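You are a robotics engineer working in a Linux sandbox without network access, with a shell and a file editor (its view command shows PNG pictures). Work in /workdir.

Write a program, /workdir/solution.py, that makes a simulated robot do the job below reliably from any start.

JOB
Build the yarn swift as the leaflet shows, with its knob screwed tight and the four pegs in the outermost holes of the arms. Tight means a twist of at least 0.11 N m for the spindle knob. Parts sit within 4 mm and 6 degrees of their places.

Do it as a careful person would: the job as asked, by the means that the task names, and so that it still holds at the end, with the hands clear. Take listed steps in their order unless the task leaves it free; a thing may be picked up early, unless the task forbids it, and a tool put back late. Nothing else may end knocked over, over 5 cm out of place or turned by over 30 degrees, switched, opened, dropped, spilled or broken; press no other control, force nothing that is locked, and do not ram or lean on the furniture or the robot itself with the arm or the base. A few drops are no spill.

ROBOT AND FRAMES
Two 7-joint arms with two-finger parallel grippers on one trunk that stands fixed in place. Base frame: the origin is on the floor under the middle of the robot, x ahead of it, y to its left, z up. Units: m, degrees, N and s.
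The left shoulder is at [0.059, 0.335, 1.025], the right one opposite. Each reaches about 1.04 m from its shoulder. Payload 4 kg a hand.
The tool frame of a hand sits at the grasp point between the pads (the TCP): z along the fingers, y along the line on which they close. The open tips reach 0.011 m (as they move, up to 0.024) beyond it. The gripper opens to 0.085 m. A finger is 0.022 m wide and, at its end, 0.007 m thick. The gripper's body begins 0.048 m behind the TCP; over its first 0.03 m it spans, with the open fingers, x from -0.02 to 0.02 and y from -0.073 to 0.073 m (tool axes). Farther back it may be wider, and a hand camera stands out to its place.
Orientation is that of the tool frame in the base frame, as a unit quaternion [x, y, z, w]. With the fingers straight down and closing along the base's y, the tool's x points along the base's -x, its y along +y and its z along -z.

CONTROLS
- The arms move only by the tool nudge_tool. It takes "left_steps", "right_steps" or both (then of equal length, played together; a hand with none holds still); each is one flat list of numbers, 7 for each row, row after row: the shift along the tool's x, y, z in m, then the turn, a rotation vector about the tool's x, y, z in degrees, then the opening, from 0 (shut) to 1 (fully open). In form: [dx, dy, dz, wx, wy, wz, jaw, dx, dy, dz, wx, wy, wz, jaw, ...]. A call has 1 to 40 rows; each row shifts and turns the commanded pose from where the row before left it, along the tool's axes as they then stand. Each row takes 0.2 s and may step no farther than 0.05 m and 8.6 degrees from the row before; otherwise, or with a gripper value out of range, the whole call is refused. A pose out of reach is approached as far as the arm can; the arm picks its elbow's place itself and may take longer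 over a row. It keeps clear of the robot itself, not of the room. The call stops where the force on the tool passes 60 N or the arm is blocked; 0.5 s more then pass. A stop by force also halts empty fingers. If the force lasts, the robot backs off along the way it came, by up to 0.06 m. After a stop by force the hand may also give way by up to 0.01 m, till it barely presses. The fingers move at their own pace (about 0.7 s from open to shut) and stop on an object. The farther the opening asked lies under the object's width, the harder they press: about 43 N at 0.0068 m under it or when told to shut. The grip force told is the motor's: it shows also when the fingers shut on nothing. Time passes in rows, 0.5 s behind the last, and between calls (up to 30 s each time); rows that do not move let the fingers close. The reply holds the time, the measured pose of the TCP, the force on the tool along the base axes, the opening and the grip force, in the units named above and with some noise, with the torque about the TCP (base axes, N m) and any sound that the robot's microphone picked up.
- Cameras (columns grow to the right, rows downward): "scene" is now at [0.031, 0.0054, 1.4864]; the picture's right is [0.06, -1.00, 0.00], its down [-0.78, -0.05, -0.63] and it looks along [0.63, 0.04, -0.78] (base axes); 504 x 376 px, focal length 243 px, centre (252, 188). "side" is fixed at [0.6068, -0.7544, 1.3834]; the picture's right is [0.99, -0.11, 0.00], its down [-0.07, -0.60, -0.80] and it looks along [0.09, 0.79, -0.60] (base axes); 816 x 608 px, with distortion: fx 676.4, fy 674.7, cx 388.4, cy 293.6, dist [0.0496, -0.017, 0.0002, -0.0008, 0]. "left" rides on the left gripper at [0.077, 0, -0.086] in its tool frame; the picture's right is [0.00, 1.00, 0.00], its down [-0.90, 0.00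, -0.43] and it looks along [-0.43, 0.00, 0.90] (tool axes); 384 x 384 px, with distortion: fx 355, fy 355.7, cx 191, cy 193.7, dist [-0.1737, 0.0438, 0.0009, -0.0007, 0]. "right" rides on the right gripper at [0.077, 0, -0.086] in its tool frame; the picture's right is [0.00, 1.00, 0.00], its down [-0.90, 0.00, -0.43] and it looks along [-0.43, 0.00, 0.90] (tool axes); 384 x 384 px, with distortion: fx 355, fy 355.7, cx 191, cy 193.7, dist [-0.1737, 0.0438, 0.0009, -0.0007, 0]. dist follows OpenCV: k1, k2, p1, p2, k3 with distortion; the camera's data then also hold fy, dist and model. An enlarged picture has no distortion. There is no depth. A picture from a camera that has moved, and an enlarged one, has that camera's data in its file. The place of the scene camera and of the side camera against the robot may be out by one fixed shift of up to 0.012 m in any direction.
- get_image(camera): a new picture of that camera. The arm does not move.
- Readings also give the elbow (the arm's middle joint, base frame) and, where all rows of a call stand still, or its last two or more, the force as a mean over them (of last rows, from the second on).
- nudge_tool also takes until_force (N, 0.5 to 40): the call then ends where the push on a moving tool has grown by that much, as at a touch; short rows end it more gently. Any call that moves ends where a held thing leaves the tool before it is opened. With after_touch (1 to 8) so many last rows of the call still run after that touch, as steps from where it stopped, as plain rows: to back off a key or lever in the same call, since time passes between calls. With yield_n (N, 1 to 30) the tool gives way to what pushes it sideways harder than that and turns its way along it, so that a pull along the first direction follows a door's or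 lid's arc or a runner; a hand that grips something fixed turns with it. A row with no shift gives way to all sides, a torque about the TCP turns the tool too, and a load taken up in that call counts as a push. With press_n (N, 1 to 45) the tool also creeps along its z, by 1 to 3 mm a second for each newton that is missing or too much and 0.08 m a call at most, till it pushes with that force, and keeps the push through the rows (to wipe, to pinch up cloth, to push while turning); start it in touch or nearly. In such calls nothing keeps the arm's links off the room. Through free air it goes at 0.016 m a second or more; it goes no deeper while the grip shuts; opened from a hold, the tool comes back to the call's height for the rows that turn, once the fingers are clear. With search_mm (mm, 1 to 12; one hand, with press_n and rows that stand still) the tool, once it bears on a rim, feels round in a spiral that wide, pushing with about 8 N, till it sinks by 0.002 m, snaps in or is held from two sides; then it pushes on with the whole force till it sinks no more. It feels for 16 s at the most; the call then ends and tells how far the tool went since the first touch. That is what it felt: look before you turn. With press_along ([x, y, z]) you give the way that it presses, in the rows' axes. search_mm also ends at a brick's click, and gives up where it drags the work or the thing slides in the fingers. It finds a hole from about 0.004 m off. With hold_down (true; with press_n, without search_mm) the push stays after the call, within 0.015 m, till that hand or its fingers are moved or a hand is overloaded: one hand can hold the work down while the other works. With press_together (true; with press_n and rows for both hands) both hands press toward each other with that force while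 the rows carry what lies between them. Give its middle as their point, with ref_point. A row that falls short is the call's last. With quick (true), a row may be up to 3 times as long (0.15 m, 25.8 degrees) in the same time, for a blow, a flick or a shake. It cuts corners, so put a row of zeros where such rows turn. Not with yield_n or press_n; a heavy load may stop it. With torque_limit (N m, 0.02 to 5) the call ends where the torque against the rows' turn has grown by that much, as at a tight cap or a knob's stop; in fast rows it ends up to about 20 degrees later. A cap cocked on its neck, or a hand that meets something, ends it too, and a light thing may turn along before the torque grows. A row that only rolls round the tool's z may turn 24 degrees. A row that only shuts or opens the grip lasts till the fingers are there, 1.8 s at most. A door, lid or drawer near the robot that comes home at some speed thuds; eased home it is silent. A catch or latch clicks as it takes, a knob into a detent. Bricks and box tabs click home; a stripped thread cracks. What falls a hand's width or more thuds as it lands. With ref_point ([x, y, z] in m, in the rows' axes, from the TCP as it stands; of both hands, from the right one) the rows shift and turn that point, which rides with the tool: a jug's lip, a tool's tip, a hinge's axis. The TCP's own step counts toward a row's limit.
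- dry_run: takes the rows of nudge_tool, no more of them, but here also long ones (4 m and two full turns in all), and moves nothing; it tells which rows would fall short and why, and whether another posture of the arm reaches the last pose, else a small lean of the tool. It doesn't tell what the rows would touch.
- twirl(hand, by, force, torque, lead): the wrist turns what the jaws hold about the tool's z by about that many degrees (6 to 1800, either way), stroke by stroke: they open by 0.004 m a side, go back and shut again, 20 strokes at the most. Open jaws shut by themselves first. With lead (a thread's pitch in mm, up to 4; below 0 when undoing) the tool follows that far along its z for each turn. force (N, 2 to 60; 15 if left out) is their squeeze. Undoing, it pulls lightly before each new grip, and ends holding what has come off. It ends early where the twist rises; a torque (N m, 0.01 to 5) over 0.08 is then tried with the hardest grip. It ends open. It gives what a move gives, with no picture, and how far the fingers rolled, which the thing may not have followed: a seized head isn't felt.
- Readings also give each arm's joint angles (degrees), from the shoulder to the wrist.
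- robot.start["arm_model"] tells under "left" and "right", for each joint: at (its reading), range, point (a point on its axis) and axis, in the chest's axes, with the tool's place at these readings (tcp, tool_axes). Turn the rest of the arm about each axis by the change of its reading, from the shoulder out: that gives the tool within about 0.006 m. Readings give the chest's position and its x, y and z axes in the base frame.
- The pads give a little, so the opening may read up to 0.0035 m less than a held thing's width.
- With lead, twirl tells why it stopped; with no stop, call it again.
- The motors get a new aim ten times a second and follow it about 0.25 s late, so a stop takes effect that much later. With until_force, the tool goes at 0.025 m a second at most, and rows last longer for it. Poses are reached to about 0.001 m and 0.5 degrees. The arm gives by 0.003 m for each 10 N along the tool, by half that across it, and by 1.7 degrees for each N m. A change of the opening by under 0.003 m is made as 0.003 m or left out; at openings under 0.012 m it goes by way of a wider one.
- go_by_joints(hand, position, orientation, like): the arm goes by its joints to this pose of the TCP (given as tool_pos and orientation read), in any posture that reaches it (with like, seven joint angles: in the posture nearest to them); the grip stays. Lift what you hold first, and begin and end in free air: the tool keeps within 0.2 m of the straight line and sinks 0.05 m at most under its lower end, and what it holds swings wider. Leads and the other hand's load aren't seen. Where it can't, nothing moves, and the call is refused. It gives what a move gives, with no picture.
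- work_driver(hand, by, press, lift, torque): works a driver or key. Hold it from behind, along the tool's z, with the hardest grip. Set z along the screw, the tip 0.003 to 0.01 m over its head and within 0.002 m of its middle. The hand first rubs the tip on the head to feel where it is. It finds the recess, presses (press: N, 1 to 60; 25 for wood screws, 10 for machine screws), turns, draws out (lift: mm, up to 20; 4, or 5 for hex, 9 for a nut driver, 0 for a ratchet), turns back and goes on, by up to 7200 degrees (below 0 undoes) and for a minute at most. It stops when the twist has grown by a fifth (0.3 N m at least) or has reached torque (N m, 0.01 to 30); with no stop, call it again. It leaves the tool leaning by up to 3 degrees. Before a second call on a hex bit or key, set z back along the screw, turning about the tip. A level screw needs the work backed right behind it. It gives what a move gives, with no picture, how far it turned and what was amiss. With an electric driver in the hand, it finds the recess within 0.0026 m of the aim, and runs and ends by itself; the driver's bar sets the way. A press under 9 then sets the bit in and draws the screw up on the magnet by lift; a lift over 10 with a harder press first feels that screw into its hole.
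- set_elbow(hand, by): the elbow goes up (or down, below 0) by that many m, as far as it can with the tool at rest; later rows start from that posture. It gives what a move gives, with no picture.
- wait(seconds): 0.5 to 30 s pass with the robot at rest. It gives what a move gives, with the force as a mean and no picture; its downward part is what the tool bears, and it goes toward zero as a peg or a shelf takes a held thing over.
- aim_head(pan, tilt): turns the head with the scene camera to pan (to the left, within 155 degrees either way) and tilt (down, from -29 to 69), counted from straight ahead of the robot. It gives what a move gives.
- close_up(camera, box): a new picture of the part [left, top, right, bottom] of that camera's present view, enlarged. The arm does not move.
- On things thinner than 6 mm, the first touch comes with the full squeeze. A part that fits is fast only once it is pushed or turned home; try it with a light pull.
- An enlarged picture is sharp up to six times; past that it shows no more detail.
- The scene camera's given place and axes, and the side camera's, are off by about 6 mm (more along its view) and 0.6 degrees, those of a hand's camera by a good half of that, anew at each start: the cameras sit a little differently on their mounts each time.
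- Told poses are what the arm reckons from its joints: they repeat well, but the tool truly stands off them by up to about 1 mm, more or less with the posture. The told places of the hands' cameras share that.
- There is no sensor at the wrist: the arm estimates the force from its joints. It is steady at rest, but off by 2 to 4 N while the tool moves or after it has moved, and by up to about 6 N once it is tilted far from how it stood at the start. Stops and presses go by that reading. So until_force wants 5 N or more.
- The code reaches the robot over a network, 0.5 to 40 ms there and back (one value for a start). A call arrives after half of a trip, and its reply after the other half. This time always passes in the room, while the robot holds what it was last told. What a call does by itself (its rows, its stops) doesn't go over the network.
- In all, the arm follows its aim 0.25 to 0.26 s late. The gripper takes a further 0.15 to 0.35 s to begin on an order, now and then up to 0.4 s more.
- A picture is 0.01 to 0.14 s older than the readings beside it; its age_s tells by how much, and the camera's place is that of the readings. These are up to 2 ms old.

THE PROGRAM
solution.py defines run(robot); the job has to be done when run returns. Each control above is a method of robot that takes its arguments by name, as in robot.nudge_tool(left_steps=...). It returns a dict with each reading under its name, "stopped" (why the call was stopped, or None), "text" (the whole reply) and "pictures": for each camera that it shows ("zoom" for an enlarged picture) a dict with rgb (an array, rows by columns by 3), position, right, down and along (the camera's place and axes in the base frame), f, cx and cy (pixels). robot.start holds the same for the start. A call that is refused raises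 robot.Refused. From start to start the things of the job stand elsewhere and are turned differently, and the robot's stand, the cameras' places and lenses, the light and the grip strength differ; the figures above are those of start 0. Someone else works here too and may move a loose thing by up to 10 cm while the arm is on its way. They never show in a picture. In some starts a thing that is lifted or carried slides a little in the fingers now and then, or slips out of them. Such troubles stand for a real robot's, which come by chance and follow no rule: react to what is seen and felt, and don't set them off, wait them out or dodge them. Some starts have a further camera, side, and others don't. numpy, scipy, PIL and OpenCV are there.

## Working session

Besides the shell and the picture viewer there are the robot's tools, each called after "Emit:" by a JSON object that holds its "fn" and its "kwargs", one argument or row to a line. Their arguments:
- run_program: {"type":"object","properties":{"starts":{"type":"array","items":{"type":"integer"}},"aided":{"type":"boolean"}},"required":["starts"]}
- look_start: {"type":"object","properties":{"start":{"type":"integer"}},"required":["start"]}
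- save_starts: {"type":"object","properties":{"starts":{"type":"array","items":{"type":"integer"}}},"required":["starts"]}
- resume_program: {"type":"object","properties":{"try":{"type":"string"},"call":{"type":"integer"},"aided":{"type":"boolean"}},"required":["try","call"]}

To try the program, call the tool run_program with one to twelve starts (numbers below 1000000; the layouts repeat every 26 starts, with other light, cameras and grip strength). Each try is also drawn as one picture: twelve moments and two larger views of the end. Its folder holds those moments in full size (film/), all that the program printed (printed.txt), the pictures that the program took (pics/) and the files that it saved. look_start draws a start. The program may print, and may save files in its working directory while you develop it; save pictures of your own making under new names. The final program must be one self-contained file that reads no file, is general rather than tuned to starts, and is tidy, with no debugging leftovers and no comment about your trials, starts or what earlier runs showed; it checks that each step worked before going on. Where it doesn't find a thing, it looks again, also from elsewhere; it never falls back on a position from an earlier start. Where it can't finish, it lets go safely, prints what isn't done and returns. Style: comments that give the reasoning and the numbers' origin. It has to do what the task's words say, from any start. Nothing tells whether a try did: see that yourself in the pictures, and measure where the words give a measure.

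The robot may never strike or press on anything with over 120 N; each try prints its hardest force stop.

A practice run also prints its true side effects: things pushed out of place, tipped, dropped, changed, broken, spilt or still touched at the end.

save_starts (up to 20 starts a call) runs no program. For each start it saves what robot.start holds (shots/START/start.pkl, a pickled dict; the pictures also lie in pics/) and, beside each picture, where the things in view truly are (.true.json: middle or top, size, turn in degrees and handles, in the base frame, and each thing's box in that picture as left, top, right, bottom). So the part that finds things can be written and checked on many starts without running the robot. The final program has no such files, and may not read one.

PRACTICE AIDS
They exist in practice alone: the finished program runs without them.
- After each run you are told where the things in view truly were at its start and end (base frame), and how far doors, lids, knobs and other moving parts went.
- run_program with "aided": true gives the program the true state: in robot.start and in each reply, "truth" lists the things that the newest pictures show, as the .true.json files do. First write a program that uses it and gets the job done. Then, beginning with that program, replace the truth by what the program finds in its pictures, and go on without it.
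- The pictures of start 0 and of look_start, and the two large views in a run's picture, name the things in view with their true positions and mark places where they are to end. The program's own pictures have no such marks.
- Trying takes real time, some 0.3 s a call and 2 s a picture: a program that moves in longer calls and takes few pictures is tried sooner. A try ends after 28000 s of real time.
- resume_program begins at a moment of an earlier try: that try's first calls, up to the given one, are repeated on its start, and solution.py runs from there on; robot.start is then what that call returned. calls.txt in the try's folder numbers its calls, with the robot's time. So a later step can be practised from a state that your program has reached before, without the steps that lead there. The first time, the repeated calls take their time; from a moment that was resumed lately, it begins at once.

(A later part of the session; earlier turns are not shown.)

```bash
cd /workdir; cat src/d_table.py; sed -n 1,260p src/e_handler.py
```

```text
# ------------------------------------------------------------------------------------ table

MIDDLE = np.array([0.635, -0.03, TABLE])    # both hands reach this, the right one with upright fingers
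LOWER_ARM, TOP = 4, 7    # where the lower arm and the knob come in the list of built parts
SWEEP = ARM.half[0] + 0.02    # the radius that the turning arms need
MAP, MAP_PITCH, MAP_SHAPE = Pose([0.4, -0.7, TABLE]), 0.005, (120, 280)


def cells(points):
    """The rows and columns of the map of the table in which points lie."""
    steps = np.rint(MAP.inner(points)[:, :2] / MAP_PITCH).astype(int)
    column, row = steps.clip(0, np.subtract(MAP_SHAPE, 1)).T
    return row, column


def distances(points):
    """How far each cell of the map is from the nearest of the points."""
    empty = np.ones(MAP_SHAPE[::-1], np.uint8)
    empty[cells(points)] = 0
    return MAP_PITCH * cv2.distanceTransform(empty, cv2.DIST_L2, 5)


class Table:
    """What is known of the table: loose parts, built ones, other things in the way, and where it is bare."""

    def __init__(self):
        self.loose, self.built, self.fixtures, self.felt = [], [], [], []
        self.bare = np.zeros(MAP_SHAPE[::-1], np.float32)    # the pictures' votes for and against
        self.bare[:, :cells([NEAREST * X])[1][0]] = -1e6

    def obstacles(self, but=()):
        """Points on all that is known. The hands come from above, so the air under a thing counts too."""
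        parts = self.loose + self.built + self.fixtures + self.felt
        points = np.vstack([np.empty((0, 3))] + [part.points for part in parts if part not in but])
        points = np.vstack([points - drop * Z for drop in (0, 0.025, 0.05, 0.075)])
        return points[points[:, 2] > TABLE]

    @property
    def arms(self):
        return [part for part in self.built if part.kind is ARM]

    @property
    def pegs(self):
        return [part for part in self.built if part.kind is PEG]

    @property
    def feet(self):
        return self.built[:2]

    @property
    def skew(self):
        """How far the arms are turned from where the leaflet shows them, halfway between the feet."""
        return wrap(self.arms[0].yaw - self.built[0].yaw - 45, 180)

    def wanted(self, kind):
        return KIT[kind] - sum(part.kind is kind for part in self.built)

    def take_stock(self, view, enlarge, sought):
        """Brings the list of loose parts up to date, with a closer look at the kind that is sought.

        Of each kind it keeps as many as are still to be built in, the most trusted ones; a part that is
        no longer where it was loses trust.
        """
        def piece_of(part, others):
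            return any(view.overlaps(part, other) for other in others
                       if other.kind.colour == part.kind.colour)

        def look_into(part):
            return settle([enlarge(part.points)], part) if part.kind is sought else refit([view], part)

        def note(part):
            if part.trust > 0.55 and view.coloured(part) > 0.4 and not piece_of(part, self.built + fresh):
                fresh.append(part.levelled())

        # The table's grain passes for light wood in places; parts of that colour are known anyway.
        votes = view.mask('table') + view.mask('light wood') / 2 - view.mask('floor') - 2 * view.mask('board')
        self.bare += view.from_above(votes, MAP, MAP_PITCH, MAP_SHAPE)
        fresh = []
        for choices in (((FOOT, 0), (CROSS, 180)), ((ARM, 0), (ARM, 180))):
            if self.wanted(choices[1][0]):
                for bar in find_bars(view, choices, enlarge):
                    note(bar)
        for kind in filter(self.wanted, (SPACER, WASHER, KNOB, PEG)):
            for part in (part for part in self.loose if part.kind is kind):    # it is likely where it was
                if view.shows(part) and refit([view], part, 0.001).trust > 0.7:
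                    note(look_into(part))
                elif kind is PEG and part.tilt < 6 and norm((part.pose.p - view.camera.p)[:2]) > 0.1:
                    note(part)    # seen aslant, it would pass for a lying one
            known = self.built + fresh
            new = [look_into(guess) for guess in spot_rounds(view, kind, known) if not piece_of(guess, known)]
            for part in sorted(new, key=lambda part: -part.trust):
                note(part)
        if sought is SPACER and not any(part.kind is SPACER for part in fresh):
            fresh += self.perched_spacer(view)
        old = [Part(part.kind, part.pose, part.trust * (0.4 if view.shows(part) else 1))
               for part in self.loose if not piece_of(part, fresh)]
        ranked = sorted(fresh + old, key=lambda part: -part.trust)
        self.loose = [part for kind in KIT
                      for part in [p for p in ranked if p.kind is kind][:self.wanted(kind)]]

    def perched_spacer(self, view):
        """The spacer, if it stands on a foot. It has their colour, so only its edges tell; the feet's own
        edges bear out up to 0.7 of them."""
        guesses = [Part(SPACER, Pose(foot.pose.outer(x * X) + (FOOT.half[2] + SPACER.half[2]) * Z))
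                   for foot in self.feet for x in np.arange(-0.12, 0.125, 0.01)]
        fits = [refit([view], guess, 0.004) for guess in guesses if view.shows(guess)]
        return [part.levelled() for part in fits if part.trust > 0.85]

    def note_rack(self):
        """The rack is known by the row of pegs that stands in it."""
        pegs = np.array(sorted(part.pose.p.tolist() for part in self.loose if part.kind is PEG))
        if len(pegs) > 1:
            middle = [*pegs.mean(0)[:2], TABLE + BOARD + RACK.half[2]]
            self.fixtures.append(Part(RACK, Pose(middle, turn(bearing(pegs[-1] - pegs[0]) * Z))))

    def ground(self):
        """The map as 1 for bare table, -1 for a board or the floor, and 0 for unseen. A board goes on
        under the bars that lie on it, which leave gaps of up to 50 mm."""
        votes = cv2.medianBlur(self.bare, 5)
        barred = cv2.morphologyEx(np.uint8(votes < -0.25), cv2.MORPH_CLOSE, np.ones((11, 11)))
        return np.where(barred, -1, votes > 0.25)

    def free_spots(self, footprint, radius, but):
        """The spots in easy reach, from the middle outward, where a footprint lies on bare table and 25 mm
        from everything, and nothing tall stands within the radius, once the parts but are gone."""
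        things = self.obstacles(but)
        covered = distances(np.vstack([part.points for part in but])) < 0.02
        room = (self.ground() + covered > 0) & (distances(things) > 0.025)
        spots = MIDDLE + lattice([-0.09, -0.46, 0], [0.12, 0.52, 0], MAP_PITCH)
        spots = spots[distances(things[things[:, 2] > TABLE + 0.05])[cells(spots)] > radius]
        for offset in footprint:
            spots = spots[room[cells(spots + offset)]]
        return spots[np.argsort(norm(spots - MIDDLE))]

    def ways_out(self, part):
        """The short shifts that give a part more room, or bring it in from beyond 0.74 m, where only a
        leaning hand gets. None takes it into another thing. The best ones come first: they take it nearer to
        the middle and keep a turned part clear of a board's edge."""
        def room(shift):
            return away[cells(part.points + shift)]

        def ease(shift):
            return room(shift).mean() - 0.2 * turned * max((part.pose.p + shift)[0] - 0.74, 0)

        def merit(shift):
            crossing = np.mean(ground[cells(part.points + shift)] != ground[cells(part.points)])
            return ease(shift) - 0.03 * crossing * turned + 0.1 * shift @ unit(MIDDLE - part.pose.p)

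        away, ground = distances(self.obstacles([part])).clip(0, 0.04), self.ground() < 0
        turned = isinstance(part.kind, Round)    # a bar would spin unless it is pushed along or across
        shifts = [length * heading(part.yaw + angle) for length in (0.02, 0.04, 0.06, 0.08)
                  for angle in range(0, 360, 15 if turned else 90)]
        shifts = [shift for shift in shifts if ease(shift) > ease(0) + 0.0005
                  and all(room(share * shift).all() >= room(0).all() for share in (0.25, 0.5, 0.75, 1))
                  and NEAREST + 0.04 - part.pose.p[0] < shift[0] < LEAFLET - part.points[:, 0].max()]
        return sorted(shifts, key=merit, reverse=True)

    def better_site(self, first=None):
        """The shift that takes the swift's feet up to 60 mm clear of the loose parts round them, above all
        of the given one, and otherwise keeps the swift in the middle."""
        def merit(shift):
            way = np.linspace(0.25, 1, 4)[:, None, None] * shift
            gaps = [away[cells((part.points - way).reshape(-1, 3))].mean() * (3 if part is first else 1)
                    for part in near]
            return sum(gaps) - 0.5 * norm(hub + shift - MIDDLE)

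        hub = self.built[0].pose.p * (X + Y) + TABLE * Z
        near = [part for part in self.loose if norm(part.pose.p - hub) < SWEEP or part is first]
        soles = np.vstack([foot.points for foot in self.feet])
        away = distances(soles).clip(0, 0.06)
        away[away == 0] = -0.5    # a foot would push the part along
        # A foot may stand out over the table's near edge, as long as the hub keeps 80 mm from it.
        footprint = 1.1 * (soles[soles[:, 0] > hub[0] - 0.06][::7] - hub)
        shifts = self.free_spots(footprint, SWEEP, self.built + near) - hub
        shifts = shifts[(norm(shifts) < 0.11) & (hub[0] + shifts[:, 0] > NEAREST + 0.09)]
        return max([0 * Z, *shifts], key=merit)

    def move_swift(self, shift, angle=0.0, first=0):
        """Shifts the built parts, and turns them about the spindle from the given one upward."""
        for part in self.built:
            part.pose = part.pose.shifted(shift)
        for part in self.built[first:]:
            part.pose = part.pose.turned(turn(angle * Z), self.built[0].pose.p)

    def spin_arms(self, expected, found):
        """Takes note that the arms have spun, from where a point on them was expected and found."""
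        hub = self.built[0].pose.p
        self.move_swift(0 * Z, wrap(bearing(found - hub) - bearing(expected - hub), 360), LOWER_ARM)


# --------------------------------------------------------------------------------- handling

def grips(kind, leans, aheads, toes, cost=0):
    """Tool poses in a part's frame, each with its cost, earlier entries preferred. They are given by the
    lean of the fingers against the part's axis, how far its middle is ahead of the TCP, and how far the
    fingertips stay over its underside."""
    found = []
    for (i, lean), (j, ahead), (k, toe) in itertools.product(*map(enumerate, (leans, aheads, toes))):
        axes = tool_axes(0, lean)
        height = toe - kind.half[2] - lowest(Pose(0 * Z, axes), finger_boxes(kind.width)[::3])
        found.append((cost + 0.5 * i + 0.5 * j + 1.5 * k, Pose([-ahead, 0, height], axes)))
    return found


def grips_all_round(kind, depths):
    """The same from every side of a short turned part, with its middle so deep between the fingers.
    One that has rolled up against something has only its two ends free."""
    sides = [tool_axes(0, lean) for lean in range(-165, 181, 15)]
    ends = [turn(roll * X) @ tool_axes(0, 90) for roll in (90, -90) if kind is not WASHER]
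    return [(3 + 1.5 * k, Pose((depth - reach(kind.width)) * axes[:, 2], axes))
            for axes in sides + ends for k, depth in enumerate(depths)]


# With a lean near 25 the camera looks straight down on the part's hole, and the spindle can rise
# in front of the gripper's body. Bars are held as near to their lap as the crossing bar allows,
# since 0.5 N m turns them between the pads.
UPRIGHT_GRIPS = {FOOT: grips(FOOT, (25, 15, 33), (0.055,), (0.008,)),
                 CROSS: grips(CROSS, (22, 14), (0.043, 0.06), (0.004, 0.012)),
                 ARM: grips(ARM, (22, 14), (0.04, 0.055), (0.003, 0.008)),
                 SPACER: grips(SPACER, (30, 22, 38), (0.006,), (0.012,)),
                 WASHER: grips(WASHER, (30, 20, 12), (0.005,), (-0.003, 0.001)),
                 KNOB: grips(KNOB, (22, 30, 10, 40), (0.006,), (0.008,)),
                 PEG: grips(PEG, (22, 28, 34), (0.006,), (0.043,))}
# On a part that has fallen over, the hand leans by 50 degrees, which just keeps the wrist off the table.
RAISING_GRIPS = {SPACER: grips(SPACER, (-40,), (-0.012,), (0.004,), cost=3),
                 WASHER: grips(WASHER, (-25,), (-0.005,), (-0.003,), cost=3),
                 KNOB: grips(KNOB, (-40,), (-0.012,), (0.003,), cost=3),
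                 PEG: grips(PEG, (-40,), (-0.0175,), (0.035, 0.02), cost=3)}
# Such a grip hides the spindle from the camera, so a part is first stood up; but a peg cannot stand.
GRIPS = {**UPRIGHT_GRIPS, PEG: UPRIGHT_GRIPS[PEG] + RAISING_GRIPS[PEG]}
# Grips that only serve to bring a part out into the open, or to lay it another way.
MOVING_GRIPS = {FOOT: grips(FOOT, (20, 5), (0.09, -0.06, 0.122), (0.008,), cost=3),
                CROSS: grips(CROSS, (20, 5), (0.0, -0.05, 0.1, -0.1, 0.122), (0.004, 0.012), cost=3),
                ARM: grips(ARM, (20, 5), (0.0, -0.05, 0.11, -0.11, 0.145, 0.162), (0.003, 0.008), cost=3),
                SPACER: grips_all_round(SPACER, (0.009, 0.004)),
                WASHER: grips_all_round(WASHER, (0.008, 0.002))
                + grips(WASHER, (40,), (0.0,), (0.001,), cost=3),
                KNOB: grips_all_round(KNOB, (0.008, 0.004)),
                PEG: grips(PEG, (90, 70, 110, 125), (0.02,), (0.02, 0.045), cost=6)
                + grips(PEG, (-90, -70, -110, -125), (-0.02,), (0.02, 0.045), cost=6)}
ALL_GRIPS = {kind: UPRIGHT_GRIPS[kind] + RAISING_GRIPS.get(kind, []) + MOVING_GRIPS[kind] for kind in KIT}
# For turning a built-in arm, between the knob and the outermost peg.
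STEERING_GRIPS = grips(ARM, (10, 22, 0), (0.08, -0.08, 0.095, -0.095), (0.003,))
# For sliding the swift by the end of a foot, between two arms.
SLIDING_GRIPS = grips(FOOT, (25, 35, 12), (0.115,), (0.006,))
# For turning the knob: the fingers upright, their tips 8 mm over its underside.
TWISTING_GRIPS = grips(KNOB, (0,), (0.0,), (0.008,))
STUCK = 0.04    # a part as near as this to its seat has got stuck on its way there


def symmetries(part):
    """A part's pose in all turns about its own axis that the fingers can use, one with its y axis level."""
    axis, pose = part.pose.R[:, 2], part.pose
    if isinstance(part.kind, Round):
        tilt = np.degrees(np.arccos(axis[2].clip(-1, 1)))
        pose = Pose(pose.p, turn(bearing(axis + 1e-6 * X) * Z) @ turn(tilt * Y))
    step = 15 if isinstance(part.kind, Round) else 180
    return [pose * Pose(0 * Z, turn(angle * Z)) for angle in range(0, 360, step)]


def takings(part, choices, hands, things):
    """Those grips that a hand can reach and has room for, as (cost, hand, tool pose, opening). The wider
    the fingers can open and the more room they leave, the better."""
    near = things[norm(things - part.pose.p) < 0.3]
    floor = min(part.points[:, 2].min(), TABLE + BOARD)
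    poses = [pose * Pose(0 * Z, turn(180 * part.flipped * X)) for pose in symmetries(part)]
    found = []
    for (cost, grip), pose, hand in itertools.product(choices, poses, hands):
        tool, girth = pose * grip, Part(part.kind, grip.inverse()).girth
        if hand.strain(tool) < np.inf and lowest(tool, gripper_boxes(girth)) > floor + 0.0005:
            rooms = {opening: clearance(tool, gripper_boxes(girth, opening), near)
                     for opening in girth + np.array([0.02, 0.013, 0.007])}
            costs = [(3 * max(1 - room / 0.008, 0) + 0.6 * narrow, opening)
                     for narrow, (opening, room) in enumerate(rooms.items()) if room > 0.001]
            if costs:
                found.append((cost + hand.strain(tool) + min(costs)[0], hand, tool, min(costs)[1]))
    return found


def placings(held, seat):
    """The tool poses that put a held part on its seat."""
    pose = held.pose
    if isinstance(held.kind, Round):    # its other two axes are taken to be square to the tool's
        axis = pose.R[:, 2]
        ahead = unit(np.cross(Y if held.girth == held.kind.width else X, axis))
        pose = Pose(pose.p, np.column_stack([ahead, np.cross(axis, ahead), axis]))
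    return [turned * pose.inverse() for turned in symmetries(Part(held.kind, seat))]


def best_placing(hand, held, seat, things):
    """The easiest of them that leaves the hand room to let go, if any. The last 4 mm a part may drop.
    On a peg, the fingers had better close along its seat's y axis, or they hide the arm from the camera."""
    def cost(tool):
        return hand.strain(tool) + 1.5 * (held.kind is PEG) * abs(tool.R[:, 1] @ seat.R[:, 0])

    gripper = gripper_boxes(held.girth, held.girth + LET_GO)
    for tool in sorted(placings(held, seat), key=cost):
        over = tool.shifted(0.004 * Z)
        if (cost(tool) < np.inf and lowest(over, gripper) > TABLE
                and clearance(over, gripper, things) > 0.0005):
            return tool
    return None


def approach(hand, seat):
    """The one of them that the hand is turned to."""
    return max(placings(hand.held, seat), key=lambda tool: np.trace(tool.R.T @ hand.aim.R))


class Handler:
    """Finds loose parts, picks them up and puts them down."""

    def __init__(self, robot):
        self.hands = [Hand(robot, 'left'), Hand(robot, 'right')]
        self.table = Table()
        self.remedies = itertools.cycle([self.move_neighbour, self.push, self.slide_away])

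    def get_ready(self):
        for hand in self.hands:
            hand.swing(Pose([0.62, hand.side * 0.3, TABLE + 0.26], tool_axes(0, 25)), ELBOW_UP)
        for hand in self.hands:
            for aside in (0, -0.15, 0.1):    # another background helps where the pads don't stand out
                hand.move(hand.home.shifted(aside * hand.side * Y))
                if hand.calibrate():
                    break
        self.survey([(0.64, y) for y in (0.38, 0.12, -0.1, -0.36)])
        self.table.note_rack()

    def travel(self, hand, goal, goes=12):
        """Up, across and down again, 15 mm clear of everything but no higher: a part that slips out
        should not fall far. Where something is in the way down, the hand stays over it."""
        def clear(tool, margin):
            bodies = [(tool, gripper)] + ([(tool * hand.held.pose, load)] if hand.held else [])
            return all(min(clearance(*body, things), lowest(*body) - TABLE) > margin for body in bodies)

        def level_way(height):
            a, b = (Pose([*pose.p[:2], height], pose.R) for pose in (hand.aim, goal))
            count = int(norm(a.p - b.p) / 0.02 + norm(turn_vector(a.R.T @ b.R)) / 8) + 2
            return [blend(a, b, share) for share in np.linspace(0, 1, count)]

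        things = self.table.obstacles()
        gripper = gripper_boxes(hand.opening)
        if hand.held:
            kind = hand.held.kind
            load = np.array([[-kind.half - kind.tenon * Z, kind.half]])
        while not clear(goal, 0.008):
            goal = goal.shifted(0.005 * Z)
        try:
            # What could roll off the table stays low for as long as the way is free.
            if hand.held and isinstance(kind, Round) and goal.p[2] > hand.aim.p[2] + 0.03:
                free = list(itertools.takewhile(lambda tool: clear(tool, 0.015), level_way(hand.aim.p[2])))
                if len(free) > 3:
                    hand.move(free[-2], step=0.02)
            low, high = sorted((hand.aim, goal), key=lambda pose: pose.p[2])
            far_out = hand.strain(Pose([*low.p[:2], high.p[2]], low.R)) == np.inf    # there it has to keep low
            least = low.p[2] if far_out else high.p[2]
            for height in least + np.arange(0, 0.2, 0.01):
                a, *_, b = way = level_way(height)
                if all(clear(tool, 0.015) for tool in way):
                    break
            if not hand.exact:
                hand.move(a)
                hand.swing(a, hand.joints)
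            # A pause at each corner, as the arm follows 0.25 s late. Parts are carried at 0.1 m/s.
            hand.move(a, a, b, b, goal, step=0.02 if hand.held else 0.035)
        except FellShort:    # the arm works its way round a joint's end a little at a time
            if not goes:
                raise
            if goes == 4 and not hand.held and hand.aim.p[2] > TABLE + 0.2:    # or starts afresh
                hand.swing(hand.home, ELBOW_UP)
            self.travel(hand, goal, goes - 1)
        # A steep lean can flip the wrist over, which leaves it little room to roll. High up, it is put right.
        if hand.joints[5] < 0 and not hand.held and hand.aim.p[2] > hand.home.p[2] - 0.005:
            hand.swing(hand.aim, ELBOW_UP)

    def make_way(self, hand=None):
        """Gets the other hands out of this one's way."""
        for other in self.hands:
            if other is not hand and norm(other.aim.p - other.home.p) > 0.01:
                self.travel(other, other.home)

    def hand_for(self, spot):
        hand = self.hands[0] if spot[1] > MIDDLE[1] + 0.07 else self.hands[1]
        self.make_way(hand)
        return hand

    def overlook(self, spot):
        """Looks straight down on a spot from 0.4 m, which takes in 0.24 m all round."""
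        hand = self.hand_for(spot)
        self.travel(hand, Pose([np.clip(spot[0] - 0.034, 0.55, 0.68), spot[1], TABLE + 0.29], hand.home.R))
        hand.grip(WIDEST)
        return hand, hand.look()

    def survey(self, spots, sought=None):
        for spot in spots:
            hand, view = self.overlook(spot)
            self.table.take_stock(view, hand.look, sought)
            hand.white = view.white

    def locate(self, kind, flipped, choice):
        """A loose part of the given kind, freshly seen from above. Near ones come first, so that the
        hand, which leans back, has nothing behind it."""
        def known(trust):
            parts = sorted((part for part in self.table.loose if part.kind is kind and part.trust > trust
                            and part.flipped == flipped), key=lambda part: part.pose.p[0])
            return parts and parts[choice % len(parts)]

        for x, ys in ((0, ()), (0.66, (0.36, 0.12, -0.1, -0.33)), (0.58, (-0.5, -0.22, 0.02, 0.25, 0.52))):
            self.survey([(x, y) for y in ys], kind)
            if part := known(0.5) or known(0):
                # A bar's notch shows best from a little to its side.
                side = part.pose.R[:, 1] * np.sign((MIDDLE - 0.1 * X - part.pose.p) @ part.pose.R[:, 1])
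                self.survey([part.pose.p + 0.09 * side * isinstance(kind, Bar)], kind)
            if part := known(0.5):
                return part
        if part := known(0.2):    # it has shown from elsewhere, if not from right above
            return part
        if self.table.arms:    # it may have rolled under one
            self.turn_arms(45)
        raise Trouble('it is nowhere to be seen')

    def plan(self, part, seat, takings, things):
        """The best of the takings after which the part can be put on its seat: the hand, its poses for taking
        and for placing the part, and its opening."""
        near, options = things[norm(things - seat.p) < 0.3], []
        for cost, hand, tool, opening in takings:
            if place := best_placing(hand, Part(part.kind, tool.inverse() * part.pose), seat, near):
                options.append((cost + hand.strain(place), hand, tool, place, opening))
        for _, hand, tool, place, opening in sorted(options, key=lambda option: option[0])[:30]:
            self.make_way(hand)
            if hand.can_reach(tool.shifted(0.08 * Z), tool, tool.shifted(0.08 * Z),
                              place.shifted(0.04 * Z), place):
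                return hand, tool, place, opening
        return None

    def descend(self, hand, tool):
        """Lowers the empty fingers to a pose. What they meet counts as in the way from then on; if that
        is at the very end, as on the edge of a board, they may still get at the part."""
        if hand.feel(tool):
            return
        self.table.felt += [Part(UNSEEN, hand.pose * Pose([0, s * (hand.opening + UNSEEN.width) / 2,
                                                           reach(hand.opening)])) for s in (1, -1)]
        if hand.pose.p[2] - tool.p[2] > BOARD:
            raise Trouble('the fingers met something on their way down')
        hand.rise(0.001)

    def straddle(self, part, seat, choices, things=None):
        """Brings open fingers round a part. Returns the hand, the part as last seen and the hand's pose at
```

```bash
cd /workdir; sed -n 260,520p src/e_handler.py
```

```text
        """Brings open fingers round a part. Returns the hand, the part as last seen and the hand's pose at
        the seat, or None if no grip fits among the things.

        Someone may move the part while the hand is on its way. So it is looked at from the side, from
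        just above, and once more between the open fingers, and has to be found in the same place.
        """
        def look():
            view = hand.look(part.points)
            view.screens = screens
            return view

        def look_again(*earlier):
            view = look()
            found = refit([view, *earlier], part, [0.003, 0.003, 0.005]) if earlier else part
            again = fit_part([view], found, [0.002, 0.002, 0.0005], 0.5)
            if again.trust < 0.5 or norm(again.pose.p - found.pose.p) > 0.003:
                raise Trouble('it is no longer where it was')
            return found.levelled()

        def above(by):
            """Straight over the grip, with the fingertips that far over the part."""
            return tool.shifted((part.points[:, 2].max() + by - lowest(tool, finger_boxes(0.03))) * Z)

        things = self.table.obstacles(but=[part]) if things is None else things
        screens = [other for other in self.table.built if other.pose.p[2] > part.pose.p[2] + 0.005]
        if not (plan := self.plan(part, seat, takings(part, choices, self.hands, things), things)):
            return None
        hand, tool, *_ = plan
        side = unit(tool.R[:, 1] * (X + Y))
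        self.travel(hand, above(0.04).shifted(0.04 * side * np.sign((hand.shoulder - tool.p) @ side)))
        first = look()
        self.travel(hand, above(0.02))
        found = look_again(first)
        if part in self.table.loose:
            part.pose = found.pose
        part = found
        if not (plan := self.plan(part, seat, takings(part, choices, [hand], things), things)):
            return None
        _, tool, place, opening = plan
        hand.grip(opening)
        self.travel(hand, above(0.02))
        self.descend(hand, tool)
        look_again()
        return hand, part, place

    def pick(self, part, seat, choices):
        """Takes a loose part and carries it over its seat. Returns the hand, or None if no grip fits."""
        if not (ready := self.straddle(part, seat, choices)):
            return None
        hand, found, place = ready
        held = hand.pose.inverse() * found.pose
        held = Part(part.kind, held.shifted(-held.p[1] * Y))    # the pads will centre it
        hand.clamp(held.girth)
        hand.held = held
        self.table.loose.remove(part)
        if norm(part.pose.p - seat.p) < STUCK:
            hand.back_out()
        hand.rise(0.04)
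        hand.check_hold()
        self.travel(hand, place.shifted(0.03 * Z))
        return hand

    def put_down(self, hand, seat):
        """Sets the part that a hand holds over its seat on the table, and lets go."""
        hand.check_hold(insist=False)
        tool = approach(hand, seat)
        hand.move(tool.shifted(0.015 * Z))
        hand.feel(tool.shifted(-0.001 * Z), step=0.003)
        part = Part(hand.held.kind, hand.pose * hand.held.pose).levelled()
        self.table.loose.append(part)
        hand.let_go(hand.held.girth)
        return part

    def free_seats(self, part):
        """Poses in the open, 60 mm apart, where a part can rest with room for the fingers. Near ones and
        the handier ways of lying come first."""
        kind, upright = part.kind, turn(180 * part.flipped * X)
        lying = [turn(yaw * Z) @ turn(-90 * Y) for yaw in (0, 45, -45, 90, -90)]    # the top toward the robot
        rests = {PEG: [*lying, upright], KNOB: [upright, *lying, part.pose.R], SPACER: [upright, *lying],
                 WASHER: [upright, part.pose.R]}.get(kind, [upright, turn(90 * Z) @ upright])
        seats = []
        for rank, axes in enumerate(rests):
            body = kind.body @ axes.T
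            corner = abs(body).max(0) * (X + Y) + [0.015, 0.015, 0]
            spots = self.table.free_spots(lattice(-corner, corner, 0.01), 0.1, but=[part])
            for arm in self.table.arms:    # the arms have to stay free to turn
                spots = spots[norm((spots - arm.pose.p)[:, :2]) > SWEEP + 0.01]
            while len(spots):
                seats.append((norm(spots[0] - part.pose.p) + 0.04 * rank,
                              Pose(spots[0] - body[:, 2].min() * Z, axes)))
                spots = spots[norm(spots - spots[0]) > 0.06]
        return [seat for _, seat in sorted(seats, key=lambda option: option[0])]

    def asides(self, part):
        """The free seats for a loose part. A bar is long for them, and may also just be shifted."""
        shifts = self.table.ways_out(part) if isinstance(part.kind, Bar) else []
        return [part.pose.shifted(shift) for shift in shifts] + self.free_seats(part)

    def stopover(self, part, seat):
        """A free seat that some grip can take a part to: best one from which it can go on to its own,
        else one from which it can be stood up, else one that at least has it out in the open."""
        kind, things = part.kind, self.table.obstacles(but=[part])
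        if not (here := takings(part, ALL_GRIPS[kind], self.hands, things)):
            return None
        seats = self.asides(part)
        for choices, aside in itertools.product((GRIPS[kind], RAISING_GRIPS.get(kind, [])), seats):
            moved = Part(kind, aside)
            if ((onward := takings(moved, choices, self.hands, things))
                    and self.plan(part, aside, here, things) and self.plan(moved, seat, onward, things)):
                return aside
        return next((aside for aside in sorted(seats, key=lambda aside: norm(aside.p - MIDDLE))
                     if norm(aside.p - part.pose.p) > 0.05 and self.plan(part, aside, here, things)), None)

    def set_aside(self, part, aside):
        """Moves a loose part to a free seat, and returns it as it lies then."""
        hand = self.pick(part, aside, ALL_GRIPS[part.kind])
        return self.put_down(hand, aside) if hand else part

    def fetch(self, part, seat):
        """Brings a part over its seat, by way of a free spot if no one grip will do."""
        kind = part.kind
        for _ in range(4):
            if hand := self.pick(part, seat, GRIPS[kind]):
                return hand
            if not (aside := self.stopover(part, seat)):
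                self.make_room(part)
                raise Trouble('the fingers had no room to grip it')
            part = self.set_aside(part, aside)
        raise Trouble('it cannot be brought to its place')

    def turn_arms(self, angle):
        """Turns the swift's arms, which spin freely, by up to a right angle. Once there are pegs, it leads
        one of those round, since a finger that meets an arm can jolt them out. The handle that passes
        nearest to the robot comes first."""
        table, hub = self.table, self.table.built[0].pose.p
        pegs = sorted(table.pegs, key=lambda peg: peg.pose.turned(turn(angle / 2 * Z), hub).p[0])
        for handle in pegs or sorted(table.arms, key=lambda arm: abs(wrap(arm.yaw + angle / 2, 180))):
            end = handle.pose.turned(turn(angle * Z), hub)
            ready = (self.straddle(handle, end, UPRIGHT_GRIPS[PEG], table.obstacles(but=table.built)) if pegs
                     else self.straddle(handle, handle.pose, STEERING_GRIPS))
            if ready:
                hand, found, place = ready
                hand.clamp(handle.kind.width)
                twist = turn_vector(place.R @ hand.aim.R.T)[2] if pegs else angle
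                centre = hub if pegs else found.pose.p
                way = []
                for share in np.linspace(0, 1, int(abs(angle) / 1.5) + 2):
                    shift = found.pose.turned(turn(share * angle * Z), centre).p - found.pose.p
                    way.append(hand.aim.turned(turn(share * twist * Z), found.pose.p).shifted(shift))
                table.move_swift(0 * Z, angle, LOWER_ARM)
                hand.move(*way)
                hand.let_go(handle.kind.width)
                return
        raise Trouble('the fingers have no room to turn the arms')

    def slide_swift(self, shift):
        """Slides the swift over the table by the end of a foot, with the arms standing between the feet."""
        table = self.table
        if table.arms and abs(skew := wrap(table.skew, 90)) > 10:
            self.turn_arms(-skew)
        passing = [table.obstacles(but=table.built) - share * shift for share in (0.5, 1)]
        for foot in table.feet:
            things = np.vstack([table.obstacles(but=[foot]), *passing])
            if ready := self.straddle(foot, foot.pose, SLIDING_GRIPS, things):
                hand = ready[0]
                hand.clamp(FOOT.width, FOOT.width - 0.002)    # the lightest grip
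                table.move_swift(shift)
                hand.move(hand.aim.shifted(shift), step=0.004)
                hand.let_go(FOOT.width)
                return
        raise Trouble('the fingers have no room to slide the swift')

    def slide_away(self, part):
        """Slides the swift's feet away from a part that lies among them, if they can go anywhere."""
        built = self.table.built
        if built and norm(part.pose.p - built[0].pose.p) < SWEEP + 0.06:
            if norm(shift := self.table.better_site(part)) > 0.01:
                self.slide_swift(shift)
                return True
        return False

    def push(self, part):
        """Pushes a part a little way into the open with the shut fingertips, if they find room behind it."""
        table, points, gripper = self.table, part.points, gripper_boxes(0)
        if part.tilt < 6 and part.kind in (PEG, WASHER) and part.pose.p[2] > TABLE + 2 * BOARD:
            return False    # it sits in the rack or on its post, and would take the board along
        things, hand = table.obstacles(but=[part]), self.hand_for(part.pose.p)
        # The fingertips pass just over the boards, unless the part lies higher or is too flat for that.
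        level = np.clip(TABLE + BOARD + 0.002, points[:, 2].min() + 0.0015, points[:, 2].max() - 0.004)
        tools = [Pose(part.pose.p - reach(0) * axes[:, 2], axes) for lean in (10, 25, 40)
                 for axes in (tool_axes(azimuth, lean) for azimuth in range(-90, 91, 15))]
        tools = sorted((tool.shifted((level - lowest(tool, gripper)) * Z) for tool in tools), key=hand.strain)
        for shift, tool in itertools.product(table.ways_out(part), tools):
            way = unit(shift)
            begin = tool.shifted((((points - part.pose.p) @ way).min() - 0.02) * way)
            end = begin.shifted(shift + 0.008 * way)
            if (hand.strain(begin) + hand.strain(end) < np.inf and clearance(begin, gripper, points) > 0.003
                    and all(clearance(blend(begin, end, share), gripper, things) > 0.003
                            for share in (0, 0.25, 0.5, 0.75, 1))
                    and hand.can_reach(begin.shifted(0.08 * Z), begin, end)):
                hand.grip(0)
                self.travel(hand, begin.shifted(0.05 * Z))
                self.descend(hand, begin)
                hand.feel(hand.aim.shifted(end.p - begin.p))
                hand.move(hand.aim.shifted(-0.005 * way))
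                hand.rise(0.05)
                part.pose, table.felt = part.pose.shifted(shift), []
                return True
        return False

    def move_neighbour(self, part):
        """Moves away a loose part that lies closer to this one than a finger needs, if there is one."""
        for other in sorted(self.table.loose, key=part.gap):
            if other is not part and part.gap(other) < 0.025:
                things = self.table.obstacles(but=[other])
                here = takings(other, ALL_GRIPS[other.kind], self.hands, things)
                for aside in self.asides(other):
                    if part.gap(Part(other.kind, aside)) > 0.03 and self.plan(other, aside, here, things):
                        self.set_aside(other, aside)
                        return True
                if self.push(other):
                    return True
        return False

    def make_room(self, part):
        """Turns the swift's arms away from over a part; if they are away, moves what is next to it, the part
        itself or the swift. These remedies take turns, in case one is of no use."""
        if arms := self.table.arms:
            way, gap = part.pose.p - arms[0].pose.p, 180 / len(arms)
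            angle = wrap(bearing(way) + gap / 2 - arms[0].yaw, gap)
            if norm(way[:2]) < SWEEP + 0.06 and abs(angle) > 8:
                self.turn_arms(angle)
                return
        any(remedy(part) for remedy in itertools.islice(self.remedies, 3))

    def free_hands(self):
        """After trouble: what a hand still holds goes to a free spot, and the hands go up."""
        for hand in self.hands:
            if hand.held:
                things = self.table.obstacles()
                for seat in self.free_seats(Part(hand.held.kind, hand.pose * hand.held.pose)):
                    place = best_placing(hand, hand.held, seat, things)
                    if place and hand.can_reach(hand.aim.shifted(0.08 * Z), place.shifted(0.08 * Z), place):
                        self.travel(hand, place.shifted(0.03 * Z))
                        self.put_down(hand, seat)
                        break
                else:
                    raise Trouble('there is no room to put it down')
            elif hand.jaw * WIDEST < hand.opening - 0.001:    # it is squeezing something
                hand.grip(hand.opening + LET_GO)
            if hand.aim.p[2] < TABLE + 0.2:
                self.travel(hand, Pose([*hand.aim.p[:2], TABLE + 0.2], hand.aim.R))
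```

```bash
cd /workdir; cat src/f_builder.py
```

```text
# --------------------------------------------------------------------------------- building

# What goes on the spindle, as the leaflet shows it: the kind, whether its notch looks down, its turn
# against the spindle foot, and the height of its middle over the foot's middle. The knob's is that
# at which its thread begins to take.
STACK = [(CROSS, True, 90, 0.0), (SPACER, False, 0, 0.027), (WASHER, False, 0, 0.045),
         (ARM, False, 45, 0.057), (ARM, True, 135, 0.057), (WASHER, False, 0, 0.069),
         (KNOB, False, 0, 0.092)]
KNOB_HOME = 0.084    # the knob's height once it bears on the washer
TWIST = 0.16    # N m: well over the 0.11 asked for, and well under the 0.3 that turns the feet on the table
OUTERMOST = 0.155    # from an arm's middle to its last hole
# Where to aim, round the measured place, till a part goes in. Its chamfers guide it from 1.2 mm off.
AIMS = sorted(lattice([-0.003, -0.003, 0], [0.003, 0.003, 0], 0.0015), key=norm)[:13]


class Builder(Handler):
    """Puts the parts together."""

    def sight_target(self, hand, seat, target, point):
        """Holds the part level over its seat, and measures the target (the spindle's tip, or an arm by
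        the hole at the given point) from two sides. Returns the target and the views of the hold."""
        kind = hand.held.kind
        tool = approach(hand, Pose([*seat.p[:2], point[2] + kind.half[2] + kind.tenon + 0.018], seat.R))
        side = unit(tool.R[:, 1] * (X + Y))
        # A bar hides the target unless it is held aside, a turned part unless it is drawn back.
        back, aside = (0, 0.036) if isinstance(kind, Bar) else (0.035, 0.022)
        views, holds = [], []
        for way in (1, -1):
            self.travel(hand, tool.shifted(way * aside * side - back * unit(tool.R[:, 2] * (X + Y))))
            views.append(hand.look(point, 0.012 if target.kind is Tip else 0.035))
            holds.append(hand.check_hold(*holds))
        found = fit_part(views, target, [0.003, 0.003, 0.001], [0.05, 0.5, 1], target.pose.R, point)
        if found.trust < 0.55:    # a brush of the fingers spins the arms by a few degrees
            found = fit_part(views, target, [0.004, 0.008, 0.001], [0.05, 0.5, 3], target.pose.R, point)
        if found.trust < 0.55:
            raise Trouble('the swift is no longer where it was')
        return found, holds

    def line_up(self, hand, seat, mouth):
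        """Holds the part level, its nose 4 mm over the point mouth. Returns the hand's pose with the nose
        at that point. Under a notch, the hole starts halfway up."""
        held = hand.held
        nose = 0 * Z if seat.R[2, 2] < 0 else -(held.kind.half[2] + held.kind.tenon) * Z
        if isinstance(held.kind, Bar):
            axes = approach(hand, seat).R
        else:
            axes = between((hand.pose * held.pose).R[:, 2], Z) @ hand.pose.R
        over = (0.004 + held.kind.half[2] * (seat.R[2, 2] < 0)) * Z
        hand.move(Pose(mouth + over - axes @ held.pose.outer(nose), axes))
        aim = Pose(mouth - hand.pose.R @ held.pose.outer(nose), hand.aim.R)    # as the hand has truly turned
        hand.move(aim.shifted(over))
        return aim

    def thread(self, hand, seat, tip):
        """Lowers the held part over the spindle's tip by 7 mm."""
        for offset in AIMS:
            aim = self.line_up(hand, seat, tip + offset)
            level = (aim * hand.held.pose).p[2]
            hand.feel(aim.shifted(-0.007 * Z), step=0.002)
            hand.check_hold(insist=False)
            if (hand.pose * hand.held.pose).p[2] < level - 0.003:
                return
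            hand.back_out()
        raise Trouble('it does not go over the spindle')

    def sink(self, hand, height):
        """Lowers the held part till its middle is at the given height, and lets go. Half laps have only
        0.3 mm of play, less than the arm's steps: they catch at the corners and again halfway down."""
        def left():
            return (hand.pose * hand.held.pose).p[2] - height

        hand.feel(Pose([*hand.aim.p[:2], hand.pose.p[2] - left()], hand.aim.R), step=0.003)
        for _ in range(5):
            hand.check_hold(insist=False)    # on its seat, a part hardly stands out from its like
            if left() < 0.0025:
                hand.let_go(hand.held.girth)
                return
            hand.search()
        hand.back_out()
        raise Trouble('it does not go down to its seat')

    def plug(self, hand, arm, mouth):
        """Lowers the held peg into an arm's hole, and lets go.

        Under a peg that misses, the arm rocks by up to 4 degrees with no force to speak of, and throws out
        its other pegs if it then snaps back. So the camera watches the arm while the peg goes down in stages.
        A peg that falls even the last 5 mm can bounce out: it is let go only once its shoulder bears.
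        """
        def watch(earlier):
            for points in ([mouth, (mouth + arm.pose.p) / 2], None):
                found = fit_part([hand.look(points, 0.025)], earlier, [0.0007, 0.0007, 0.0003],
                                 [0.05, 2, 0.7], earlier.pose.R)
                if found.trust > 0.5:
                    break
            return found

        def give(depth):
            """How far the hole gives way as the peg goes to a depth, to about 0.4 mm; infinite if unknown."""
            if hand.feel(aim.shifted(-depth * Z), step=0.002) and (now := watch(rest)).trust > 0.5:
                return rest.pose.outer(hole)[2] - now.pose.outer(hole)[2]
            return np.inf

        hole = arm.pose.inner(mouth)
        for offset in AIMS:
            aim = self.line_up(hand, Pose(mouth), mouth + offset)
            if (rest := watch(arm)).trust < 0.5:
                raise Trouble('the arm is not where it was')
            if all(give(depth) < 0.0025 for depth in (0.003, 0.007, 0.011)):
                for beyond in (0.0015, 0.0035, 0.0055):
                    if (rocked := give(PEG.tenon + beyond)) > 0.001:
                        break
                if 0.001 < rocked < np.inf:
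                    hand.move(hand.aim.shifted((rocked - 0.0004) * Z), step=0.001)
                hand.let_go(PEG.width)
                return
            hand.back_out()
            hand.check_hold(insist=False)
        raise Trouble('it does not go into its hole')

    def inspect(self, part):
        """Measures a part of the swift from two sides, with the camera 0.19 m over the swift's top.
        It may have stuck further up or askew. A fit where the part's colour is missing gets no trust."""
        hand = self.hand_for(part.pose.p)
        top = max(other.points[:, 2].max() for other in [part] + self.table.built[:1])
        for lean in (25, 33, 41, 49):    # straight down if the hand reaches that far
            axes = tool_axes(0, lean)
            place = Pose([*part.pose.p[:2], top] - axes @ hand.mount.outer(0.19 * Z), axes)
            if hand.strain(place.shifted(0.02 * X)) < np.inf:
                break
        views = []
        for way in (1, -1):
            self.travel(hand, place.shifted(way * 0.025 * Y))
            views.append(hand.look(part.points))
        found = refit(views, part)
        whole = hand.look()
        whole.white = hand.white
        if found.trust < 0.6:
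            stuck = [refit(views, Part(part.kind, part.pose.shifted(0.012 * Z)), [0.003, 0.003, 0.01])]
            if isinstance(part.kind, Round):
                base = part.pose.outer(-part.kind.half[2] * Z)
                for way in spokes(8):
                    askew = Part(part.kind, part.pose.turned(turn(16 * way), base).shifted(0.005 * Z))
                    stuck.append(fit_part(views + [whole], askew, [0.003, 0.003, 0.004], 5, pivot=base))
            best = max(stuck, key=lambda other: other.trust)
            found = best if best.trust > found.trust + 0.15 else found
        found.trust *= whole.coloured(found) > 0.4
        return found

    def confirm(self, kind, seat):
        """Whether a part of this kind is on the seat. If it is there but not home, it counts as loose.

        A part that is level and at its height has to be on the spindle or in its hole, which fix its
        place to a millimetre. If it is seen up to 10 mm aside, it is the swift that has slid or spun.
        """
        table, expected = self.table, Part(kind, seat)
        table.fixtures.append(expected)
        try:
            found = self.inspect(expected)
        finally:
            table.fixtures.remove(expected)
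        if found.trust < 0.45:
            return False
        table.loose = [other for other in table.loose if norm((other.pose.p - found.pose.p)[:2]) > 0.02]
        off = found.pose.p - seat.p
        if norm(off[:2]) > 0.01 or abs(off[2]) > 0.004 or found.tilt > (12 if kind is WASHER else 6):
            table.loose.append(found.levelled())
            return False
        table.built.append(expected)
        if kind is PEG:
            table.spin_arms(seat.p, found.pose.p)
        else:
            angle = wrap(found.yaw - expected.yaw, 180) if isinstance(kind, Bar) else 0
            table.move_swift(off * (X + Y), angle, LOWER_ARM if kind is ARM else 0)
        return True

    def install(self, kind, seat, put, attempt):
        """Fetches a part, has put(hand) take it to the pose that seat() gives, and checks it there."""
        if attempt and self.confirm(kind, seat()):    # even a part that slipped out may have found its place
            return
        stuck = [part for part in self.table.loose
                 if part.kind is kind and part.trust > 0.45 and norm(part.pose.p - seat().p) < STUCK]
        part = stuck[0] if stuck else self.locate(kind, seat().R[2, 2] < 0, attempt // 2)
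        put(self.fetch(part, seat()))
        if not self.confirm(kind, seat()):
            raise Trouble('it is not on its seat')

    def follow_swift(self):
        """Finds the swift anew from above, in case it has been pushed or its arms have spun."""
        def merit(angle):
            """How well the colours bear out a spin. Of two that look alike, the smaller is the likelier."""
            spun = [Part(part.kind, part.pose.turned(turn(angle * Z), foot.pose.p))
                    for part in table.arms + table.pegs]
            return sum(map(view.coloured, spun)) - abs(angle) / 300

        table = self.table
        if not table.built:
            return
        foot = table.built[0]
        _, view = self.overlook(foot.pose.p)
        bars = patches(view, FOOT.colour, TABLE + np.array([0.25, 1]) * FOOT.height,
                       FOOT.length, FOOT.width, range(0, 180, 2))
        for centre, yaw in sorted(bars, key=lambda bar: norm(bar[0] - foot.pose.p))[:1]:    # the nearest
            guess = Pose(centre + foot.pose.p[2] * Z, turn((foot.yaw + wrap(yaw - foot.yaw, 90)) * Z))
            if norm(guess.p - foot.pose.p) < 0.11:
                found = refit([view], Part(FOOT, guess), 0.005)
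                table.move_swift((found.pose.p - foot.pose.p) * (X + Y), wrap(found.yaw - foot.yaw, 90))
        if arms := table.arms:
            table.move_swift(0 * Z, max(range(-180, 180, 3), key=merit), LOWER_ARM)
            table.move_swift(0 * Z, wrap(refit([view], arms[-1]).yaw - arms[-1].yaw, 90), LOWER_ARM)

    def set_foot(self, attempt):
        """Moves the spindle foot to where the whole swift has room, lying across the robot's front."""
        foot = self.locate(FOOT, False, attempt)
        bar = lattice([-0.135, -0.025, 0], [0.135, 0.025, 0], 0.01)
        spots = self.table.free_spots(np.vstack([bar, bar[:, [1, 0, 2]]]), SWEEP, but=[foot])
        if not len(spots):
            raise Trouble('there is no room on the table')
        seat = Pose(spots[0] + FOOT.half[2] * Z, turn(90 * Z))
        self.put_down(self.fetch(foot, seat), seat)
        if not self.confirm(FOOT, seat):
            raise Trouble('it is not where it was put')

    def stack(self, kind, flipped, angle, height, attempt):
        """Puts one part on the spindle."""
        foot, last = self.table.built[0], self.table.built[-1]

        def seat():
            # A bar with its notch down has to lie square to the bar before it, however that one lies.
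            yaw = last.yaw + 90 if flipped else foot.yaw + angle
            return Pose(foot.pose.p + height * Z, turn(yaw * Z) @ turn(180 * flipped * X))

        def put(hand):
            expected = foot.pose.p + SPINDLE * Z
            tip, views = self.sight_target(hand, seat(), Part(Tip, Pose(expected)), expected)
            self.table.move_swift((tip.pose.p - expected) * (X + Y))
            if flipped:
                self.table.move_swift(0 * Z, wrap(refit(views, last, 0.001).yaw - last.yaw, 180), -1)
            self.thread(hand, seat(), foot.pose.p + SPINDLE * Z)
            # The fingertips stand out 3 mm under a washer, so that slides the last of the way.
            self.sink(hand, seat().p[2] + (0.004 if kind is WASHER else 0.0005))

        self.install(kind, seat, put, attempt)

    def tighten(self, _):
        """Turns the knob down its 1.25 mm thread, a good six turns, until it is tight."""
        foot, knob = self.table.built[0], self.table.built[TOP]
        knob.pose = Pose(self.inspect(knob).pose.p)
        if not (ready := self.straddle(knob, knob.pose, TWISTING_GRIPS)):
            self.slide_swift(self.table.better_site())
            raise Trouble('it was out of reach')
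        hand = ready[0]
        hand.clamp(KNOB.width)
        for _ in range(5):
            hand.twirl(by=900, force=15, torque=TWIST, lead=1.25)
            if hand.stopped:
                break
        tight = 'torque asked for' in (hand.stopped or '')
        hand.let_go(KNOB.width)
        knob.pose = Pose(foot.pose.p + KNOB_HOME * Z)
        found = self.inspect(knob)
        if not tight or found.trust < 0.45 or abs(found.pose.p[2] - knob.pose.p[2]) > 0.003:
            raise Trouble('it is not yet tight')

    def square_arms(self):
        """Turns the arms back to where the leaflet shows them, halfway between the feet."""
        for _ in range(4):
            self.follow_swift()
            if abs(self.table.skew) < 2.5:
                return
            self.turn_arms(-self.table.skew)
        raise Trouble('the arms are not halfway between the feet')

    def way_round(self, arm, end, keep_gaps=False):
        """How far the arms have to turn to bring a hole to the far corner on the side of the pegs' rack.
        There a peg is carried only a short way, and neither over the swift nor near the table's edge.

        If the gaps between the arms have to stay over a fallen peg, they turn by right angles only. The hole
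        must not end up straight ahead then, where the fingers would hide its arm from the camera.
        """
        foot = self.table.built[0]
        side = 1 if any(rack.pose.p[1] > foot.pose.p[1] for rack in self.table.fixtures) else -1
        angle = wrap(foot.yaw, 90) + 45 * side - bearing(peg_seat(arm, end).p - foot.pose.p)
        angle = wrap(angle + 135 * side, 360) - 135 * side    # filled holes go off along the far side
        return 90 * round((angle + 25 * side) / 90) if keep_gaps else angle

    def set_peg(self, arm, end, attempt):
        """Puts a peg into the outermost hole at one end of an arm."""
        def put(hand):
            mouth = peg_seat(arm, end).p - PEG.half[2] * Z
            found, _ = self.sight_target(hand, Pose(mouth), arm, mouth)
            hole = found.pose.outer(arm.pose.inner(mouth))
            self.table.spin_arms(mouth, hole)
            self.plug(hand, found, hole)

        for _ in range(4):
            if abs(angle := self.way_round(arm, end, keep_gaps=attempt > 0)) > 10:
                self.turn_arms(angle if abs(angle) < 100 else 90 * np.sign(angle))
                self.follow_swift()
        self.install(PEG, lambda: peg_seat(arm, end), put, attempt)

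    def check_pegs(self):
        """Looks at every peg that has been put in: a jolt of the arms can throw them out again."""
        for peg in self.table.pegs:
            self.table.built.remove(peg)
            self.confirm(PEG, peg.pose)

    def empty_holes(self, _):
        """Squares the arms, and returns the holes that lack a peg."""
        self.square_arms()
        self.check_pegs()
        return [hole for hole in itertools.product(self.table.arms, (1, -1))
                if all(norm(peg.pose.p - peg_seat(*hole).p) > 0.02 for peg in self.table.pegs)]

    def persist(self, name, step):
        """Tries a step till it works. After trouble, it first looks where that happened, and at the swift."""
        self.table.felt = []
        for attempt in range(12):
            try:
                if attempt:
                    spots = [hand.pose.p for hand in self.hands if hand.pose.p[2] < TABLE + 0.25]
                    self.free_hands()
                    self.survey(spots)
                    self.follow_swift()
                    self.check_pegs()
                return step(attempt)
            except Trouble as trouble:
                print(f'{name}: {trouble}')
        raise Trouble(name)

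    def set_pegs(self):
        for _ in range(4):
            if not (empty := self.persist('last look', self.empty_holes)):
                return
            while empty:
                empty.remove(hole := min(empty, key=lambda hole: abs(self.way_round(*hole))))
                self.persist('peg', functools.partial(self.set_peg, *hole))
        raise Trouble('pegs')

    def build(self):
        self.persist('first look', lambda _: self.get_ready())
        self.persist(FOOT.name, self.set_foot)
        for layer in STACK:
            self.persist(layer[0].name, functools.partial(self.stack, *layer))
        self.persist('tightening', self.tighten)
        self.set_pegs()


def peg_seat(arm, end):
    """Where a peg belongs, with its y axis along the arm."""
    middle = arm.pose.outer(end * OUTERMOST * X) + (ARM.half[2] + PEG.half[2]) * Z
    return Pose(middle, turn((arm.yaw + 90) * Z))


def run(robot):
    builder = Builder(robot)
    try:
        builder.build()
        print('The swift is built.')
    except Trouble as step:
        missing = [f'{count} x {kind.name}' for kind in KIT if (count := builder.table.wanted(kind))]
        print(f'Gave up at: {step}. Not built in: {", ".join(missing) or "nothing"}.')
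    for _ in range(3):
        try:
            builder.free_hands()
            builder.make_way()
            return
        except Trouble as trouble:
            print(f'leaving: {trouble}')
```

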